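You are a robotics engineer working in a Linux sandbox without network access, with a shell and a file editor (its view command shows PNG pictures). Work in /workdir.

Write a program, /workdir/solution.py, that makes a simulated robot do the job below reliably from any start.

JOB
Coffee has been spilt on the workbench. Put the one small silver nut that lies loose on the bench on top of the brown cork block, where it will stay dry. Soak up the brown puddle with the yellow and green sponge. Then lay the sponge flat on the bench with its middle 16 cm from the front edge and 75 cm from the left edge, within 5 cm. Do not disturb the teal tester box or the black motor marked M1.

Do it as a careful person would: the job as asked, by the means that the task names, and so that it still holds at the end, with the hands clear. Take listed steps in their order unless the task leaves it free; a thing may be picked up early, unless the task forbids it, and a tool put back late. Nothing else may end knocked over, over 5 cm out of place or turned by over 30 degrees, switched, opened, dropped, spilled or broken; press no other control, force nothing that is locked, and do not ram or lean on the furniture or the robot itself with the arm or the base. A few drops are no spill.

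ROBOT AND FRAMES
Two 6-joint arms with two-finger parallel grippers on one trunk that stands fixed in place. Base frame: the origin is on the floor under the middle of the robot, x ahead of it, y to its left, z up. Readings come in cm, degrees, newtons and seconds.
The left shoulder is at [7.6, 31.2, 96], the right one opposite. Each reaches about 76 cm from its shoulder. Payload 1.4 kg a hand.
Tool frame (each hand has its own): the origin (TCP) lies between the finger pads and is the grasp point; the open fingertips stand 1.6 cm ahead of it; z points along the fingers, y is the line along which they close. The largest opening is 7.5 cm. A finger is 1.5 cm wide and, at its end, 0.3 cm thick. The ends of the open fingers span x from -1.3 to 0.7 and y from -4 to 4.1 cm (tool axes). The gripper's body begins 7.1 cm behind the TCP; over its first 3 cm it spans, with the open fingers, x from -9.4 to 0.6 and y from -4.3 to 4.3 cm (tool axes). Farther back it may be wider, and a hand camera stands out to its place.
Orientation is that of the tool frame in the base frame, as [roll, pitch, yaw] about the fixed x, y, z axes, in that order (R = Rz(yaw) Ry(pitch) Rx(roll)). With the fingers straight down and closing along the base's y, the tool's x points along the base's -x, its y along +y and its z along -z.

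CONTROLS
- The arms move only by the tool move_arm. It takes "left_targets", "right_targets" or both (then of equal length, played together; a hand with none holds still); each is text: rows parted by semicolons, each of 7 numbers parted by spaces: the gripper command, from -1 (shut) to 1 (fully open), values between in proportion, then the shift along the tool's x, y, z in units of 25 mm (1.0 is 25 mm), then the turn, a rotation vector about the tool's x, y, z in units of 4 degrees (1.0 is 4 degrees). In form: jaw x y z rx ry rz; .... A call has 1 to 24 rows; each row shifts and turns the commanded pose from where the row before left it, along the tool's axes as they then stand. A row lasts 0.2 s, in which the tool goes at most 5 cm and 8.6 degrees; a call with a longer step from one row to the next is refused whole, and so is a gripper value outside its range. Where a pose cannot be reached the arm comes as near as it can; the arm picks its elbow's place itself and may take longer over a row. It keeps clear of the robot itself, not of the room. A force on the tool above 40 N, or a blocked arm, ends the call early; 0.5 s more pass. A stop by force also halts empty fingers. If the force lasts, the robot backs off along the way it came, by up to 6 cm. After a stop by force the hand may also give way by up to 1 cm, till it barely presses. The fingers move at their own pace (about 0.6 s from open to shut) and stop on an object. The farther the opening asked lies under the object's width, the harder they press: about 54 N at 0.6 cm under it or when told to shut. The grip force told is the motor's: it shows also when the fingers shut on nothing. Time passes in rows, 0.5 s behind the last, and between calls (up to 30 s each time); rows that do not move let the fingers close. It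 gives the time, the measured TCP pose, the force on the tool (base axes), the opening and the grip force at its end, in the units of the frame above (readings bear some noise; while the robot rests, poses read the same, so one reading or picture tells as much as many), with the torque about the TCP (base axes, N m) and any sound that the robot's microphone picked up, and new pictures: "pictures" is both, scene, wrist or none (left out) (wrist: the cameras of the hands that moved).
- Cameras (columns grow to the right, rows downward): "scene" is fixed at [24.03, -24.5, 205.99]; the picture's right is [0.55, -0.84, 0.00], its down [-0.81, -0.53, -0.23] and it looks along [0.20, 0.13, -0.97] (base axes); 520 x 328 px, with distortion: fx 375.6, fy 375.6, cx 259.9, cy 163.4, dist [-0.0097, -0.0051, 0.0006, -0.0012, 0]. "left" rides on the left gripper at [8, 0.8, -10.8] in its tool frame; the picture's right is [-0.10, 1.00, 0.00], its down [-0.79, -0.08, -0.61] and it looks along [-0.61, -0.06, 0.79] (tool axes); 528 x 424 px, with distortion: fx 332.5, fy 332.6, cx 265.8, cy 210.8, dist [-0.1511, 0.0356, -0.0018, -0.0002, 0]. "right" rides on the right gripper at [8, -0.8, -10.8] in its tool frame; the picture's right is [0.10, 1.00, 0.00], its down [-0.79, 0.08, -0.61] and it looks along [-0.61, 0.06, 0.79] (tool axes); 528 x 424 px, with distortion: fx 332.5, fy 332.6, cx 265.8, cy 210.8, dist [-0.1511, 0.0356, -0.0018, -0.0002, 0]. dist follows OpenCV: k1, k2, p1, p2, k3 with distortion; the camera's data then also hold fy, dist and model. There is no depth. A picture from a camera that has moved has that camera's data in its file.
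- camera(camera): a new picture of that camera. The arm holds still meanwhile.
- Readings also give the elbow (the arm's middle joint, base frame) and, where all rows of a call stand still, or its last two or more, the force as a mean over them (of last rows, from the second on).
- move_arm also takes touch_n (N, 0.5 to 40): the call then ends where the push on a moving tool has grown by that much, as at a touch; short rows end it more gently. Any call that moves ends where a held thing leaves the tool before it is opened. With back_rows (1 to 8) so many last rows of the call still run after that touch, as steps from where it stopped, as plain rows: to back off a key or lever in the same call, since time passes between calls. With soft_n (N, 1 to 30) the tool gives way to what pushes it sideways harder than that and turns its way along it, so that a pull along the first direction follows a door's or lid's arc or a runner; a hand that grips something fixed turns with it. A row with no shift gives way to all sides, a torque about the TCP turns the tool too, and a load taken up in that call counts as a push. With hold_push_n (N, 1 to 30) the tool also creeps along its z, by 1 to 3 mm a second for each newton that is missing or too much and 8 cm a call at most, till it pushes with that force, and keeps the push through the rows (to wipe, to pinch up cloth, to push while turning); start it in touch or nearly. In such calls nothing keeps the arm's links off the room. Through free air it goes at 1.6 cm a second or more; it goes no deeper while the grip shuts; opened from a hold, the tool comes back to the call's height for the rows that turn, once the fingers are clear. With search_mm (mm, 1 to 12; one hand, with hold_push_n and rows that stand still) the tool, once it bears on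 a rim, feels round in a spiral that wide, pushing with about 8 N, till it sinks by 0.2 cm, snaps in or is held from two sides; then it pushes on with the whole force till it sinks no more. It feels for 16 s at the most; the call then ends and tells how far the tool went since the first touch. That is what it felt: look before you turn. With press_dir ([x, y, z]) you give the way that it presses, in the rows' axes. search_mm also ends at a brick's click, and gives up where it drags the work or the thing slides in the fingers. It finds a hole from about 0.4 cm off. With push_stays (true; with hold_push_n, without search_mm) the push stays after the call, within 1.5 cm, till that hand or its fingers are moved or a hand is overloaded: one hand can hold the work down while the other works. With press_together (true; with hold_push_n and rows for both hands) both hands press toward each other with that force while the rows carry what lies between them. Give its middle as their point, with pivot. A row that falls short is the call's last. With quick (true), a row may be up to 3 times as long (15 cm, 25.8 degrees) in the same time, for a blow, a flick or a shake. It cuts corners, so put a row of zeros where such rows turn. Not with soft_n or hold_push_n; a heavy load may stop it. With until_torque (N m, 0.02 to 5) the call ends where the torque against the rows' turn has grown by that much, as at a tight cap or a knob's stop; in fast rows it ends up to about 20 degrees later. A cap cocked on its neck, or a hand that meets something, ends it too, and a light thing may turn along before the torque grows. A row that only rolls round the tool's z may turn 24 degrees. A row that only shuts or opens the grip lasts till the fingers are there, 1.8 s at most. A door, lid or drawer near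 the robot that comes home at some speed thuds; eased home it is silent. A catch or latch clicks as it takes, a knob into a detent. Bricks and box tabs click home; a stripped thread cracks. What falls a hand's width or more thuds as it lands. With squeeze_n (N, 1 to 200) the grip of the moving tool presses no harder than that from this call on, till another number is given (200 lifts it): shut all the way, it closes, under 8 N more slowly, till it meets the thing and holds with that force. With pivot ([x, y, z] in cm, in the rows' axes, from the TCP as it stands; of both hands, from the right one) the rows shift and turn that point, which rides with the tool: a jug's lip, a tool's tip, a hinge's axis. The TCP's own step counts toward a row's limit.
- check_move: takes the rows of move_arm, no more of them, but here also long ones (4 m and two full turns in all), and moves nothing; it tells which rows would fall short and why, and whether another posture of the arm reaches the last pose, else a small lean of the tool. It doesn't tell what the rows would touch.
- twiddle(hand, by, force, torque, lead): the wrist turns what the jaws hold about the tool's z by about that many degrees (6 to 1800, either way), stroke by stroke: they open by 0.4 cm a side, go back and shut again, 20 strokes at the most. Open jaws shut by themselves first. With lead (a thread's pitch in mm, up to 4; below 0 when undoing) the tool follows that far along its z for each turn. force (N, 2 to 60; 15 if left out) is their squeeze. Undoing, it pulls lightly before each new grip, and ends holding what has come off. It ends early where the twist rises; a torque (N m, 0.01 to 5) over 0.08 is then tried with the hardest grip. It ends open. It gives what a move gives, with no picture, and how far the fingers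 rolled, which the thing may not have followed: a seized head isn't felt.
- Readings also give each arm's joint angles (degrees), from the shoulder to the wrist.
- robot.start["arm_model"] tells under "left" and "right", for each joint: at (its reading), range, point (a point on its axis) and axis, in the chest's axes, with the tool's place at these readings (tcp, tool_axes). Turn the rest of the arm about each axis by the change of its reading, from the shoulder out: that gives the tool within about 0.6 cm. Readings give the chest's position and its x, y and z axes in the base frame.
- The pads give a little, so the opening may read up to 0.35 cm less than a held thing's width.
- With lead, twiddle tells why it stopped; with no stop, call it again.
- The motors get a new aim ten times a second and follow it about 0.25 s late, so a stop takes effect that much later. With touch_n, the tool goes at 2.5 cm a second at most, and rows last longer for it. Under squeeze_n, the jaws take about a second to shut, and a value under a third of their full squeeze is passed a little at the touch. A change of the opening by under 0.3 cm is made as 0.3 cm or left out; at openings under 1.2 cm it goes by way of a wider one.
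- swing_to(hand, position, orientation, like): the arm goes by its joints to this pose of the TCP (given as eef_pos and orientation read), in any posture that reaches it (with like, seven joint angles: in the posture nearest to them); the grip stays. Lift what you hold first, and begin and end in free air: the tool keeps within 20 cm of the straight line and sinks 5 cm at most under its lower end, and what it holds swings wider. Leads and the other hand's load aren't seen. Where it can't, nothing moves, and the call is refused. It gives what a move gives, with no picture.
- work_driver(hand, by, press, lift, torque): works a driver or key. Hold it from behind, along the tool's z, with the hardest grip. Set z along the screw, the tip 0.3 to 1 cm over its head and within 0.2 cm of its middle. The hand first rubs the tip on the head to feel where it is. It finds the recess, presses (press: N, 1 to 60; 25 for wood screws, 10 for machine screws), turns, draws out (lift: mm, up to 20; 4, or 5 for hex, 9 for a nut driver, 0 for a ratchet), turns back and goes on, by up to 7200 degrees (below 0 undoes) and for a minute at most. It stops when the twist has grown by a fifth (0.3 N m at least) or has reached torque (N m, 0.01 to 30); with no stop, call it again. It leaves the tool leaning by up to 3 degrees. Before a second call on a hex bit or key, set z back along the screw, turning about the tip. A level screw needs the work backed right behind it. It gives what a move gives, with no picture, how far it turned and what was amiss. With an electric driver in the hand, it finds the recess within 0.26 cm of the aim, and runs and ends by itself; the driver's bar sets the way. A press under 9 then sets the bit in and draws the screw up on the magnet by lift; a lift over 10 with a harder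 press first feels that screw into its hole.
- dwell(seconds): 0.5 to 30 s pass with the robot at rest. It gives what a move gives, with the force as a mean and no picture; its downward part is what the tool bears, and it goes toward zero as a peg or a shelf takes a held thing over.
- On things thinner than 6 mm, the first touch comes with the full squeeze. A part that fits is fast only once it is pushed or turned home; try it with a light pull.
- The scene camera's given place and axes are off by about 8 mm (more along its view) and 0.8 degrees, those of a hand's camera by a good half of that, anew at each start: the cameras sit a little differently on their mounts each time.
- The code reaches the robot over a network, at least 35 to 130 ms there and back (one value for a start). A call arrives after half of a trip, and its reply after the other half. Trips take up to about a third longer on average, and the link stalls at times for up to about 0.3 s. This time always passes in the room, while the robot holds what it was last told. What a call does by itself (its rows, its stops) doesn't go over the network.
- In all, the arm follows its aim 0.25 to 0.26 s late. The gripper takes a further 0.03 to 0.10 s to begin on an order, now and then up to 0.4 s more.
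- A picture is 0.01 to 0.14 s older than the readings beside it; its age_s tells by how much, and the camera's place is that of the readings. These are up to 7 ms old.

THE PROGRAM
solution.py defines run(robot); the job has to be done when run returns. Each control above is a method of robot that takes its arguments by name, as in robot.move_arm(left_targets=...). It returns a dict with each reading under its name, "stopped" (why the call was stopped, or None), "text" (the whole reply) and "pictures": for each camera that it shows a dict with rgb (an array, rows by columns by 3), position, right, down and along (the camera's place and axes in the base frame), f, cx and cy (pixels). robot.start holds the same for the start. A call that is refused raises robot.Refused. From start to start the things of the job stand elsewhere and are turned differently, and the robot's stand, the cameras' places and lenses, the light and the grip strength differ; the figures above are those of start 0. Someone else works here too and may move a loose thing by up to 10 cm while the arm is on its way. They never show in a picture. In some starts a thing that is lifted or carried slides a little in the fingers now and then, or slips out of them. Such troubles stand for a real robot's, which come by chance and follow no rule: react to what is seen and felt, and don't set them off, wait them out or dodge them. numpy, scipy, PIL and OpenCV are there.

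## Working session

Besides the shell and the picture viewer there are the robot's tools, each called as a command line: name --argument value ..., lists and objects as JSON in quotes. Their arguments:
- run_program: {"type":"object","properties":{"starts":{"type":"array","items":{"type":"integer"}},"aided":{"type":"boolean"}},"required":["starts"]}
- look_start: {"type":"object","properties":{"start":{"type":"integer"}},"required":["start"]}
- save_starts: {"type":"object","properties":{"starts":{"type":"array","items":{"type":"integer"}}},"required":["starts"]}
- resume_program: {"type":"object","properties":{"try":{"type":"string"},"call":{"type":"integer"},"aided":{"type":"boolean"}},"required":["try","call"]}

Start 0 reads:
t: 0.0
left_eef_pos: [24.42, 48.28, 98.74]
left_orientation: [179.3, -0.1, -179.8]
left_ft_force: [0.1, 1.1, 0.0]
left_moment: [-0.01, 0.03, -0.02]
left_finger_gap: 7.49
left_gripper_force: 0.0
left_joint angles: [-38.4, 4.1, 0.0, 98.7, 76.9, 90.6, -38.2]
left_elbow: [9.0, 32.4, 122.3]
right_eef_pos: [31.28, -11.75, 98.84]
right_orientation: [-179.8, 0.3, -179.8]
right_ft_force: [-0.3, -0.7, -0.2]
right_moment: [-0.01, -0.02, 0.02]
right_finger_gap: 7.49
right_gripper_force: 0.0
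right_joint angles: [31.8, 16.8, 0.0, 83.3, 79.7, 90.4, 31.6]
right_elbow: [14.2, -24.9, 121.29]
chest position: [0.0, -0.02, 96.01]
chest axes: [[1.0, -0.0002, 0.0], [0.0002, 1.0, 0.0], [0.0, 0.0, 1.0]]
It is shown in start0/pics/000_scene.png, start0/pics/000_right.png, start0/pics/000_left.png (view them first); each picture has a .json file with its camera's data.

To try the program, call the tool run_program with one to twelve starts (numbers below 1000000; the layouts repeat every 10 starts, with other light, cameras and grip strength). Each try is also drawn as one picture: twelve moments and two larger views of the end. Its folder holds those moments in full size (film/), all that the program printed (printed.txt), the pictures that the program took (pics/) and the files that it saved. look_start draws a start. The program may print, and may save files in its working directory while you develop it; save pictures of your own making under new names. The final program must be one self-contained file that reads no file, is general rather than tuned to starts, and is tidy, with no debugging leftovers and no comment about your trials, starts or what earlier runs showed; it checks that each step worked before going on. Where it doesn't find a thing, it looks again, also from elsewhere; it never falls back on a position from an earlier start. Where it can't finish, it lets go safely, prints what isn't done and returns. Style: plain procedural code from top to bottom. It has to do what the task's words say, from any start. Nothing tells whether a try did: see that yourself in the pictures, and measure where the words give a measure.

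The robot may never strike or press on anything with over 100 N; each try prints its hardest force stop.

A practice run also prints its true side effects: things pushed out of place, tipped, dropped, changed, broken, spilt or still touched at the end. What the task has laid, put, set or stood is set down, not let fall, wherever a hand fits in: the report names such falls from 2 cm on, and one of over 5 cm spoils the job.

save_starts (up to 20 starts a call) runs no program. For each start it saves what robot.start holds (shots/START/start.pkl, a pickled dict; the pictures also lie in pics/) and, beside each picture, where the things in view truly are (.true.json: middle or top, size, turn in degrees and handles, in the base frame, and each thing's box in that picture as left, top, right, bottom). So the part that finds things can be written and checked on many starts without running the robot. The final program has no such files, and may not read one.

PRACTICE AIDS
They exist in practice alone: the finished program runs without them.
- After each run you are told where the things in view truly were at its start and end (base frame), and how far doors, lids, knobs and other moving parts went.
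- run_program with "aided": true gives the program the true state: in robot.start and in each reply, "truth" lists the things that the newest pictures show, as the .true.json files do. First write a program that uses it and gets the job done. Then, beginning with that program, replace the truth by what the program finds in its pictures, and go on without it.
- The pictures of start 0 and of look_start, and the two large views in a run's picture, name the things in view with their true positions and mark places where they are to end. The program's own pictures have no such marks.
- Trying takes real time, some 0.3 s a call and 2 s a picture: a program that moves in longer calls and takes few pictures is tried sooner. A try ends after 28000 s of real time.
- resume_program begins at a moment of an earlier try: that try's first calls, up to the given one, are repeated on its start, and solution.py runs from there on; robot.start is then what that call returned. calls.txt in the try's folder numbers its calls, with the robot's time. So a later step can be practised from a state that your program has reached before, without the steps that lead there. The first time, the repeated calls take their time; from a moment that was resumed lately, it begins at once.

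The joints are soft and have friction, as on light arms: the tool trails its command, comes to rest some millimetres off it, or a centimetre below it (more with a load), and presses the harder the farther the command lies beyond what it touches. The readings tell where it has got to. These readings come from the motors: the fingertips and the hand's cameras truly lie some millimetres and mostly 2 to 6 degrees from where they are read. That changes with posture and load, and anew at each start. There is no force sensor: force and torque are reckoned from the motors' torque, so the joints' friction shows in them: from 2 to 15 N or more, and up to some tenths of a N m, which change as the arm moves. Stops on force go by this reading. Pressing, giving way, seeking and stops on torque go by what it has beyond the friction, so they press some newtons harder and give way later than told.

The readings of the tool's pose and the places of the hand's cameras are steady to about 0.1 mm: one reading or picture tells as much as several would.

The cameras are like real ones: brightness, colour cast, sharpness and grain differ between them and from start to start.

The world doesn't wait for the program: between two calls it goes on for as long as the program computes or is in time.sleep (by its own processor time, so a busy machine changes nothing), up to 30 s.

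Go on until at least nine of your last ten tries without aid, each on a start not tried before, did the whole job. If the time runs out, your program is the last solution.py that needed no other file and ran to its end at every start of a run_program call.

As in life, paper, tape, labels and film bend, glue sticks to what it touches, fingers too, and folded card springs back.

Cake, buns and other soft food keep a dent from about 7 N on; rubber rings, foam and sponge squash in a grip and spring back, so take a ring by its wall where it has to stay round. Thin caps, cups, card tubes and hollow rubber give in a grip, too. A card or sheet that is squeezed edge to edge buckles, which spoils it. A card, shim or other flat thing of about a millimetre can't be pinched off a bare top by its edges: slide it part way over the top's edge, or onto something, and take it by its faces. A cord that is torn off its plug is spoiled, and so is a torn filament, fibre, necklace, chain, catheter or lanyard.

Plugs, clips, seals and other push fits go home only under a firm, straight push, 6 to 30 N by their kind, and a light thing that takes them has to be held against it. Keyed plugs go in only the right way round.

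```bash
cd /workdir; ls -laR . | head -50; cat start0/pics/*.json; nproc; python3 -c "import cv2, numpy, scipy; print(cv2.__version__, numpy.__version__, scipy.__version__)"
```

```text
.:
total 16
drwxr-xr-x  4 agent agent 4096 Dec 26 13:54 .
drwxr-xr-x 22 root  root  4096 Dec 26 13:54 ..
drwxr-xr-x  2 agent agent 4096 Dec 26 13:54 pics
drwxr-xr-x  3 agent agent 4096 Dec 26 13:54 start0

./pics:
total 8
drwxr-xr-x 2 agent agent 4096 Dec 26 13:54 .
drwxr-xr-x 4 agent agent 4096 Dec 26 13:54 ..

./start0:
total 12
drwxr-xr-x 3 agent agent 4096 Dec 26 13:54 .
drwxr-xr-x 4 agent agent 4096 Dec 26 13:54 ..
drwxr-xr-x 2 agent agent 4096 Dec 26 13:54 pics

./start0/pics:
total 872
drwxr-xr-x 2 agent agent   4096 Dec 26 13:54 .
drwxr-xr-x 3 agent agent   4096 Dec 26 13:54 ..
-rw-r--r-- 1 agent agent    277 Jan  1  1970 000_left.json
-rw-r--r-- 1 agent agent 248568 Jan  1  1970 000_left.png
-rw-r--r-- 1 agent agent    275 Jan  1  1970 000_right.json
-rw-r--r-- 1 agent agent 338438 Jan  1  1970 000_right.png
-rw-r--r-- 1 agent agent    276 Jan  1  1970 000_scene.json
-rw-r--r-- 1 agent agent 281426 Jan  1  1970 000_scene.png
{"position": [16.51, 48.95, 109.51], "right": [0.0948, 0.9954, 0.0118], "down": [0.7891, -0.0824, 0.6086], "along": [0.6069, -0.0483, -0.7933], "f": 332.5, "cx": 265.8, "cy": 210.8, "fy": 332.6, "dist": [-0.1511, 0.0356, -0.0018, -0.0002, 0], "model": "radial", "age_s": 0.028}{"position": [23.29, -12.5, 109.6], "right": [-0.1009, 0.9949, -0.0041], "down": [0.7837, 0.082, 0.6158], "along": [0.6129, 0.0589, -0.7879], "f": 332.5, "cx": 265.8, "cy": 210.8, "fy": 332.6, "dist": [-0.1511, 0.0356, -0.0018, -0.0002, 0], "model": "radial", "age_s": 0.025}{"position": [24.03, -24.5, 205.99], "right": [0.5476, -0.8368, 0.0], "down": [-0.8135, -0.5324, -0.2341], "along":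 [0.1959, 0.1282, -0.9722], "f": 375.6, "cx": 259.9, "cy": 163.4, "fy": 375.6, "dist": [-0.0097, -0.0051, 0.0006, -0.0012, 0], "model": "radial", "age_s": 0.053}2
4.12.0 2.3.5 1.16.1
```

View /workdir/start0/pics/000_scene.png

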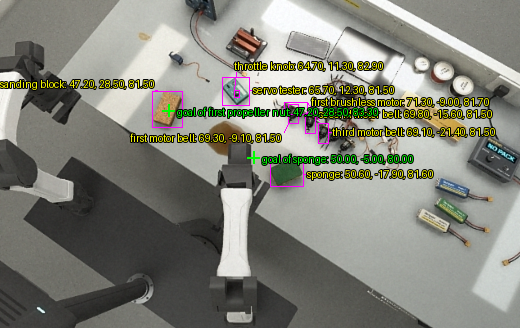

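View /workdir/start0/pics/000_right.png

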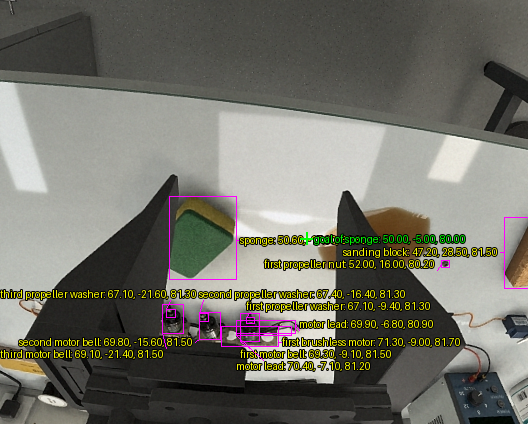

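View /workdir/start0/pics/000_left.png

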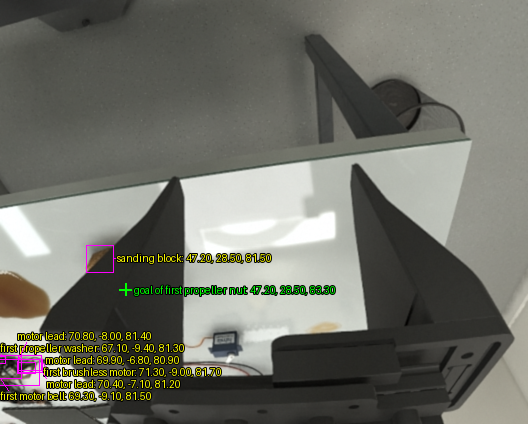

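save_starts --starts '[0,1,2,3,4,5,6,7,8,9,10,11,12,13,14,15,16,17,18,19]'

```text
shots/0: start.pkl, pics/000_scene.true.json, pics/000_right.true.json, pics/000_left.true.json
shots/1: start.pkl, pics/000_scene.true.json, pics/000_right.true.json, pics/000_left.true.json
shots/2: start.pkl, pics/000_scene.true.json, pics/000_right.true.json, pics/000_left.true.json
shots/3: start.pkl, pics/000_scene.true.json, pics/000_right.true.json, pics/000_left.true.json
shots/4: start.pkl, pics/000_scene.true.json, pics/000_right.true.json, pics/000_left.true.json
shots/5: start.pkl, pics/000_scene.true.json, pics/000_right.true.json, pics/000_left.true.json
shots/6: start.pkl, pics/000_scene.true.json, pics/000_right.true.json, pics/000_left.true.json
shots/7: start.pkl, pics/000_scene.true.json, pics/000_right.true.json, pics/000_left.true.json
shots/8: start.pkl, pics/000_scene.true.json, pics/000_right.true.json, pics/000_left.true.json
shots/9: start.pkl, pics/000_scene.true.json, pics/000_right.true.json, pics/000_left.true.json
shots/10: start.pkl, pics/000_scene.true.json, pics/000_right.true.json, pics/000_left.true.json
shots/11: start.pkl, pics/000_scene.true.json, pics/000_right.true.json, pics/000_left.true.json
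shots/12: start.pkl, pics/000_scene.true.json, pics/000_right.true.json, pics/000_left.true.json
shots/13: start.pkl, pics/000_scene.true.json, pics/000_right.true.json, pics/000_left.true.json
shots/14: start.pkl, pics/000_scene.true.json, pics/000_right.true.json, pics/000_left.true.json
shots/15: start.pkl, pics/000_scene.true.json, pics/000_right.true.json, pics/000_left.true.json
shots/16: start.pkl, pics/000_scene.true.json, pics/000_right.true.json, pics/000_left.true.json
shots/17: start.pkl, pics/000_scene.true.json, pics/000_right.true.json, pics/000_left.true.json
shots/18: start.pkl, pics/000_scene.true.json, pics/000_right.true.json, pics/000_left.true.json
shots/19: start.pkl, pics/000_scene.true.json, pics/000_right.true.json, pics/000_left.true.json
```

```bash
cd /workdir; ls shots/0 shots/0/pics; cat shots/0/pics/000_scene.true.json; echo; cat shots/0/pics/000_right.true.json; echo; python3 -c "
import pickle
s=pickle.load(open('shots/0/start.pkl','rb'))
for k,v in s.items():
    if k=='pictures':
        for c,p in v.items(): print(c,{a:(b if a!='rgb' else b.shape) for a,b in p.items()})
    else: print(k,repr(v))
"
```

```text
shots/0:
pics
start.pkl

shots/0/pics:
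000_left.json
000_left.png
000_left.true.json
000_right.json
000_right.png
000_right.true.json
000_scene.json
000_scene.png
000_scene.true.json
{"time_s": 0.0, "things": [{"name": "first propeller nut", "centre": [52.0, 16.0, 80.2], "size": [0.9, 0.8, 0.5], "yaw": -90.0, "tilt": 0, "foot_top_z": [80.0, 80.5]}, {"name": "sanding block", "centre": [47.2, 28.5, 81.5], "size": [11.0, 6.2, 3.0], "yaw": 15.0, "tilt": 0, "foot_top_z": [80.0, 83.0], "box": [152, 91, 182, 127]}, {"name": "sponge", "centre": [50.6, -17.9, 81.6], "corners": [[56.0, -17.8, 80.3], [48.5, -13.0, 80.3], [45.2, -18.0, 80.3], [52.7, -22.9, 81.7]], "top_z": 83.2, "box": [270, 158, 303, 186]}, {"name": "workbench front strip", "top": [47.0, -25.0, 80.0], "size": [110.0, 25.0], "yaw": -90.0}, {"name": "servo tester", "centre": [65.7, 12.3, 81.5], "size": [8.2, 5.6, 3.1], "yaw": 72.0, "tilt": 0, "foot_top_z": [80.0, 83.1], "box": [222, 77, 249, 105]}, {"name": "first brushless motor", "centre": [71.3, -9.0, 81.7], "size": [9.0, 3.3, 1.1], "yaw": -85.0, "tilt": 95, "foot_top_z": [80.0, 83.4], "box": [284, 102, 307, 114]}, {"name": "first propeller washer", "centre": [67.1, -9.4, 81.3], "size": [1.3, 1.3, 0.3], "yaw": -85.0, "tilt": 95, "foot_top_z": [80.6, 81.9]}, {"name": "second propeller washer", "centre": [67.4, -16.4, 81.3], "size": [1.3, 1.3, 0.3], "yaw": -72.0, "tilt": 94, "foot_top_z": [80.6, 81.9]}, {"name": "third propeller washer", "centre": [67.1, -21.6, 81.3], "size": [1.3, 1.3, 0.3], "yaw": -83.0, "tilt": 94, "foot_top_z": [80.6, 82.0]}, {"name": "first motor bell", "centre": [69.3, -9.1, 81.5], "moves": "turns", "axis": [-0.99, -0.09, -0.09], "pivot": [71.3, -9.0, 81.7], "now": -0.0, "shut_open": [0.0, 360.0], "box": [288, 104, 298, 123]}, {"name": "second motor bell", "centre": [69.8, -15.6, 81.5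], "moves": "turns", "axis": [-0.95, -0.32, -0.06], "pivot": [71.6, -15.0, 81.6], "now": -0.5, "shut_open": [0.0, 360.0], "box": [305, 113, 315, 133]}, {"name": "third motor bell", "centre": [69.1, -21.4, 81.5], "moves": "turns", "axis": [-0.99, -0.09, -0.07], "pivot": [71.0, -21.2, 81.6], "now": -0.0, "shut_open": [0.0, 360.0], "box": [318, 123, 328, 143]}, {"name": "motor lead", "centre": [69.9, -6.8, 80.9], "corners": [[71.4, -11.2, 81.2], [69.0, -1.9, 80.3], [68.7, -2.2, 80.2], [71.2, -11.1, 81.4]], "top_z": 81.4}, {"name": "motor lead", "centre": [70.4, -7.1, 81.2], "corners": [[71.3, -11.1, 81.7], [70.1, -2.4, 80.2], [70.1, -2.4, 80.2], [71.1, -11.2, 81.6]], "top_z": 81.7}, {"name": "motor lead", "centre": [70.8, -8.0, 81.4], "corners": [[71.3, -11.1, 82.0], [70.9, -4.8, 80.3], [70.6, -4.5, 80.3], [71.0, -11.1, 82.0]], "top_z": 82.1}, {"name": "throttle knob", "centre": [64.7, 11.3, 82.9], "handles": [[64.7, 11.3, 83.2]], "moves": "turns", "axis": [0.0, 0.0, -1.0], "pivot": [64.7, 11.3, 82.1], "now": 0.0, "shut_open": [0.0, 240.0], "box": [234, 90, 239, 97]}]}
{"time_s": 0.0, "things": [{"name": "first propeller nut", "centre": [52.0, 16.0, 80.2], "size": [0.9, 0.8, 0.5], "yaw": -90.0, "tilt": 0, "foot_top_z": [80.0, 80.5], "box": [441, 260, 449, 267]}, {"name": "sanding block", "centre": [47.2, 28.5, 81.5], "size": [11.0, 6.2, 3.0], "yaw": 15.0, "tilt": 0, "foot_top_z": [80.0, 83.0], "box": [504, 217, 546, 288]}, {"name": "sponge", "centre": [50.6, -17.9, 81.6], "corners": [[56.0, -17.8, 80.3], [48.5, -13.0, 80.3], [45.2, -18.0, 80.3], [52.7, -22.9, 81.7]], "top_z": 83.2, "box": [169, 196, 236, 279]}, {"name": "workbench front strip", "top": [47.0, -25.0, 80.0], "size": [110.0, 25.0], "yaw": -90.0}, {"name": "servo tester", "centre": [65.7, 12.3, 81.5], "size": [8.2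, 5.6, 3.1], "yaw": 72.0, "tilt": 0, "foot_top_z": [80.0, 83.1]}, {"name": "first brushless motor", "centre": [71.3, -9.0, 81.7], "size": [9.0, 3.3, 1.1], "yaw": -85.0, "tilt": 95, "foot_top_z": [80.0, 83.4], "box": [221, 326, 278, 346]}, {"name": "first propeller washer", "centre": [67.1, -9.4, 81.3], "size": [1.3, 1.3, 0.3], "yaw": -85.0, "tilt": 95, "foot_top_z": [80.6, 81.9], "box": [246, 317, 254, 323]}, {"name": "second propeller washer", "centre": [67.4, -16.4, 81.3], "size": [1.3, 1.3, 0.3], "yaw": -72.0, "tilt": 94, "foot_top_z": [80.6, 81.9], "box": [199, 313, 208, 321]}, {"name": "third propeller washer", "centre": [67.1, -21.6, 81.3], "size": [1.3, 1.3, 0.3], "yaw": -83.0, "tilt": 94, "foot_top_z": [80.6, 82.0], "box": [166, 309, 175, 317]}, {"name": "first motor bell", "centre": [69.3, -9.1, 81.5], "moves": "turns", "axis": [-0.99, -0.09, -0.09], "pivot": [71.3, -9.0, 81.7], "now": -0.0, "shut_open": [0.0, 360.0], "box": [240, 313, 259, 341]}, {"name": "second motor bell", "centre": [69.8, -15.6, 81.5], "moves": "turns", "axis": [-0.95, -0.32, -0.06], "pivot": [71.6, -15.0, 81.6], "now": -0.5, "shut_open": [0.0, 360.0], "box": [199, 312, 220, 339]}, {"name": "third motor bell", "centre": [69.1, -21.4, 81.5], "moves": "turns", "axis": [-0.99, -0.09, -0.07], "pivot": [71.0, -21.2, 81.6], "now": -0.0, "shut_open": [0.0, 360.0], "box": [162, 304, 183, 333]}, {"name": "motor lead", "centre": [69.9, -6.8, 80.9], "corners": [[71.4, -11.2, 81.2], [69.0, -1.9, 80.3], [68.7, -2.2, 80.2], [71.2, -11.1, 81.4]], "top_z": 81.4, "box": [236, 320, 295, 333]}, {"name": "motor lead", "centre": [70.4, -7.1, 81.2], "corners": [[71.3, -11.1, 81.7], [70.1, -2.4, 80.2], [70.1, -2.4, 80.2], [71.1, -11.2, 81.6]], "top_z": 81.7, "box": [236, 326, 291, 335]}, {"name": "motor lead", "centre":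 [70.8, -8.0, 81.4], "corners": [[71.3, -11.1, 82.0], [70.9, -4.8, 80.3], [70.6, -4.5, 80.3], [71.0, -11.1, 82.0]], "top_z": 82.1}, {"name": "throttle knob", "centre": [64.7, 11.3, 82.9], "handles": [[64.7, 11.3, 83.2]], "moves": "turns", "axis": [0.0, 0.0, -1.0], "pivot": [64.7, 11.3, 82.1], "now": 0.0, "shut_open": [0.0, 240.0]}]}
stopped None
text 't: 0.0\nleft_eef_pos: [24.42, 48.28, 98.74]\nleft_orientation: [179.3, -0.1, -179.8]\nleft_ft_force: [0.1, 1.1, 0.0]\nleft_moment: [-0.01, 0.03, -0.02]\nleft_finger_gap: 7.49\nleft_gripper_force: 0.0\nleft_joint angles: [-38.4, 4.1, 0.0, 98.7, 76.9, 90.6, -38.2]\nleft_elbow: [9.0, 32.4, 122.3]\nright_eef_pos: [31.28, -11.75, 98.84]\nright_orientation: [-179.8, 0.3, -179.8]\nright_ft_force: [-0.3, -0.7, -0.2]\nright_moment: [-0.01, -0.02, 0.02]\nright_finger_gap: 7.49\nright_gripper_force: 0.0\nright_joint angles: [31.8, 16.8, 0.0, 83.3, 79.7, 90.4, 31.6]\nright_elbow: [14.2, -24.9, 121.29]\nchest position: [0.0, -0.02, 96.01]\nchest axes: [[1.0, -0.0002, 0.0], [0.0002, 1.0, 0.0], [0.0, 0.0, 1.0]]'
t 0.0
left_eef_pos [24.42, 48.28, 98.74]
left_orientation [179.3, -0.1, -179.8]
left_ft_force [0.1, 1.1, 0.0]
left_moment [-0.01, 0.03, -0.02]
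left_finger_gap 7.49
left_gripper_force 0.0
left_joint angles [-38.4, 4.1, 0.0, 98.7, 76.9, 90.6, -38.2]
left_elbow [9.0, 32.4, 122.3]
right_eef_pos [31.28, -11.75, 98.84]
right_orientation [-179.8, 0.3, -179.8]
right_ft_force [-0.3, -0.7, -0.2]
right_moment [-0.01, -0.02, 0.02]
right_finger_gap 7.49
right_gripper_force 0.0
right_joint angles [31.8, 16.8, 0.0, 83.3, 79.7, 90.4, 31.6]
right_elbow [14.2, -24.9, 121.29]
chest position [0.0, -0.02, 96.01]
chest axes [[1.0, -0.0002, 0.0], [0.0002, 1.0, 0.0], [0.0, 0.0, 1.0]]
scene {'position': array([ 24.03, -24.5 , 205.99]), 'right': array([ 0.5476, -0.8368,  0.    ]), 'down': array([-0.8135, -0.5324, -0.2341]), 'along': array([ 0.1959,  0.1282, -0.9722]), 'f': 375.6, 'cx': 259.9, 'cy': 163.4, 'fy': 375.6, 'dist': array([-0.0097, -0.0051,  0.0006, -0.0012,  0.    ]), 'model': 'radial', 'age_s': 0.053, 'rgb': (328, 520, 3)}
right {'position': array([ 23.29, -12.5 , 109.6 ]), 'right': array([-0.1009,  0.9949, -0.0041]), 'down': array([0.7837, 0.082 , 0.6158]), 'along': array([ 0.6129,  0.0589, -0.7879]), 'f': 332.5, 'cx': 265.8, 'cy': 210.8, 'fy': 332.6, 'dist': array([-0.1511,  0.0356, -0.0018, -0.0002,  0.    ]), 'model': 'radial', 'age_s': 0.025, 'rgb': (424, 528, 3)}
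left {'position': array([ 16.51,  48.95, 109.51]), 'right': array([0.0948, 0.9954, 0.0118]), 'down': array([ 0.7891, -0.0824,  0.6086]), 'along': array([ 0.6069, -0.0483, -0.7933]), 'f': 332.5, 'cx': 265.8, 'cy': 210.8, 'fy': 332.6, 'dist': array([-0.1511,  0.0356, -0.0018, -0.0002,  0.    ]), 'model': 'radial', 'age_s': 0.028, 'rgb': (424, 528, 3)}
arm_model {'left': {'at': [-38.4, 4.08, 0.0, 98.73, 76.87, 90.6, -38.24], 'range': [[-148.0, 173.0], [-88.0, 118.0], [0.0, 0.0], [2.0, 175.0], [-88.0, 88.0], [2.0, 178.0], [-118.0, 118.0]], 'point': [[6.0, 30.0, -4.09], [7.57, 31.24, 0.0], [7.57, 31.24, 0.0], [9.04, 32.41, 26.33], [28.81, 48.07, 26.75], [31.94, 50.55, 19.37], [28.83, 48.14, 15.82]], 'axis': [[0.0, 0.0, -1.0], [-0.6211, 0.7837, 0.0], [0.0, 0.0, 0.0], [-0.6211, 0.7837, 0.0], [-0.6211, 0.7837, 0.0], [0.7837, 0.6211, 0.0057], [0.002, -0.0117, 0.9999]], 'slides': [False, False, False, False, False, False, False], 'tcp': [24.41, 48.28, 2.73], 'tool_axes': [[-1.0, -0.0029, 0.002], [-0.0028, 0.9999, 0.0117], [-0.002, 0.0117, -0.9999]]}, 'right': {'at': [31.77, 16.79, 0.0, 83.28, 79.75, 90.37, 31.58], 'range': [[-148.0, 173.0], [-88.0, 118.0], [0.0, 0.0], [2.0, 175.0], [-88.0, 88.0], [2.0, 178.0], [-118.0, 118.0]], 'point': [[6.0, -30.0, -4.09], [7.7, -28.94, 0.0], [7.7, -28.94, 0.0], [14.18, -24.93, 25.27], [35.58, -11.68, 26.9], [38.96, -9.59, 19.51], [35.63, -11.68, 15.97]], 'axis': [[0.0, 0.0, 1.0], [-0.5265, 0.8502, 0.0], [0.0, 0.0, 0.0], [-0.5265, 0.8502, 0.0], [-0.5265, 0.8502, 0.0], [-0.8502, -0.5265, -0.0031], [0.006, -0.0038, -1.0]], 'slides': [False, False, False, False, False, False, False], 'tcp': [31.3, -11.74, 2.84], 'tool_axes': [[-1.0, -0.0033, -0.006], [-0.0033, 1.0, -0.0038], [0.006, -0.0038, -1.0]]}}
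```

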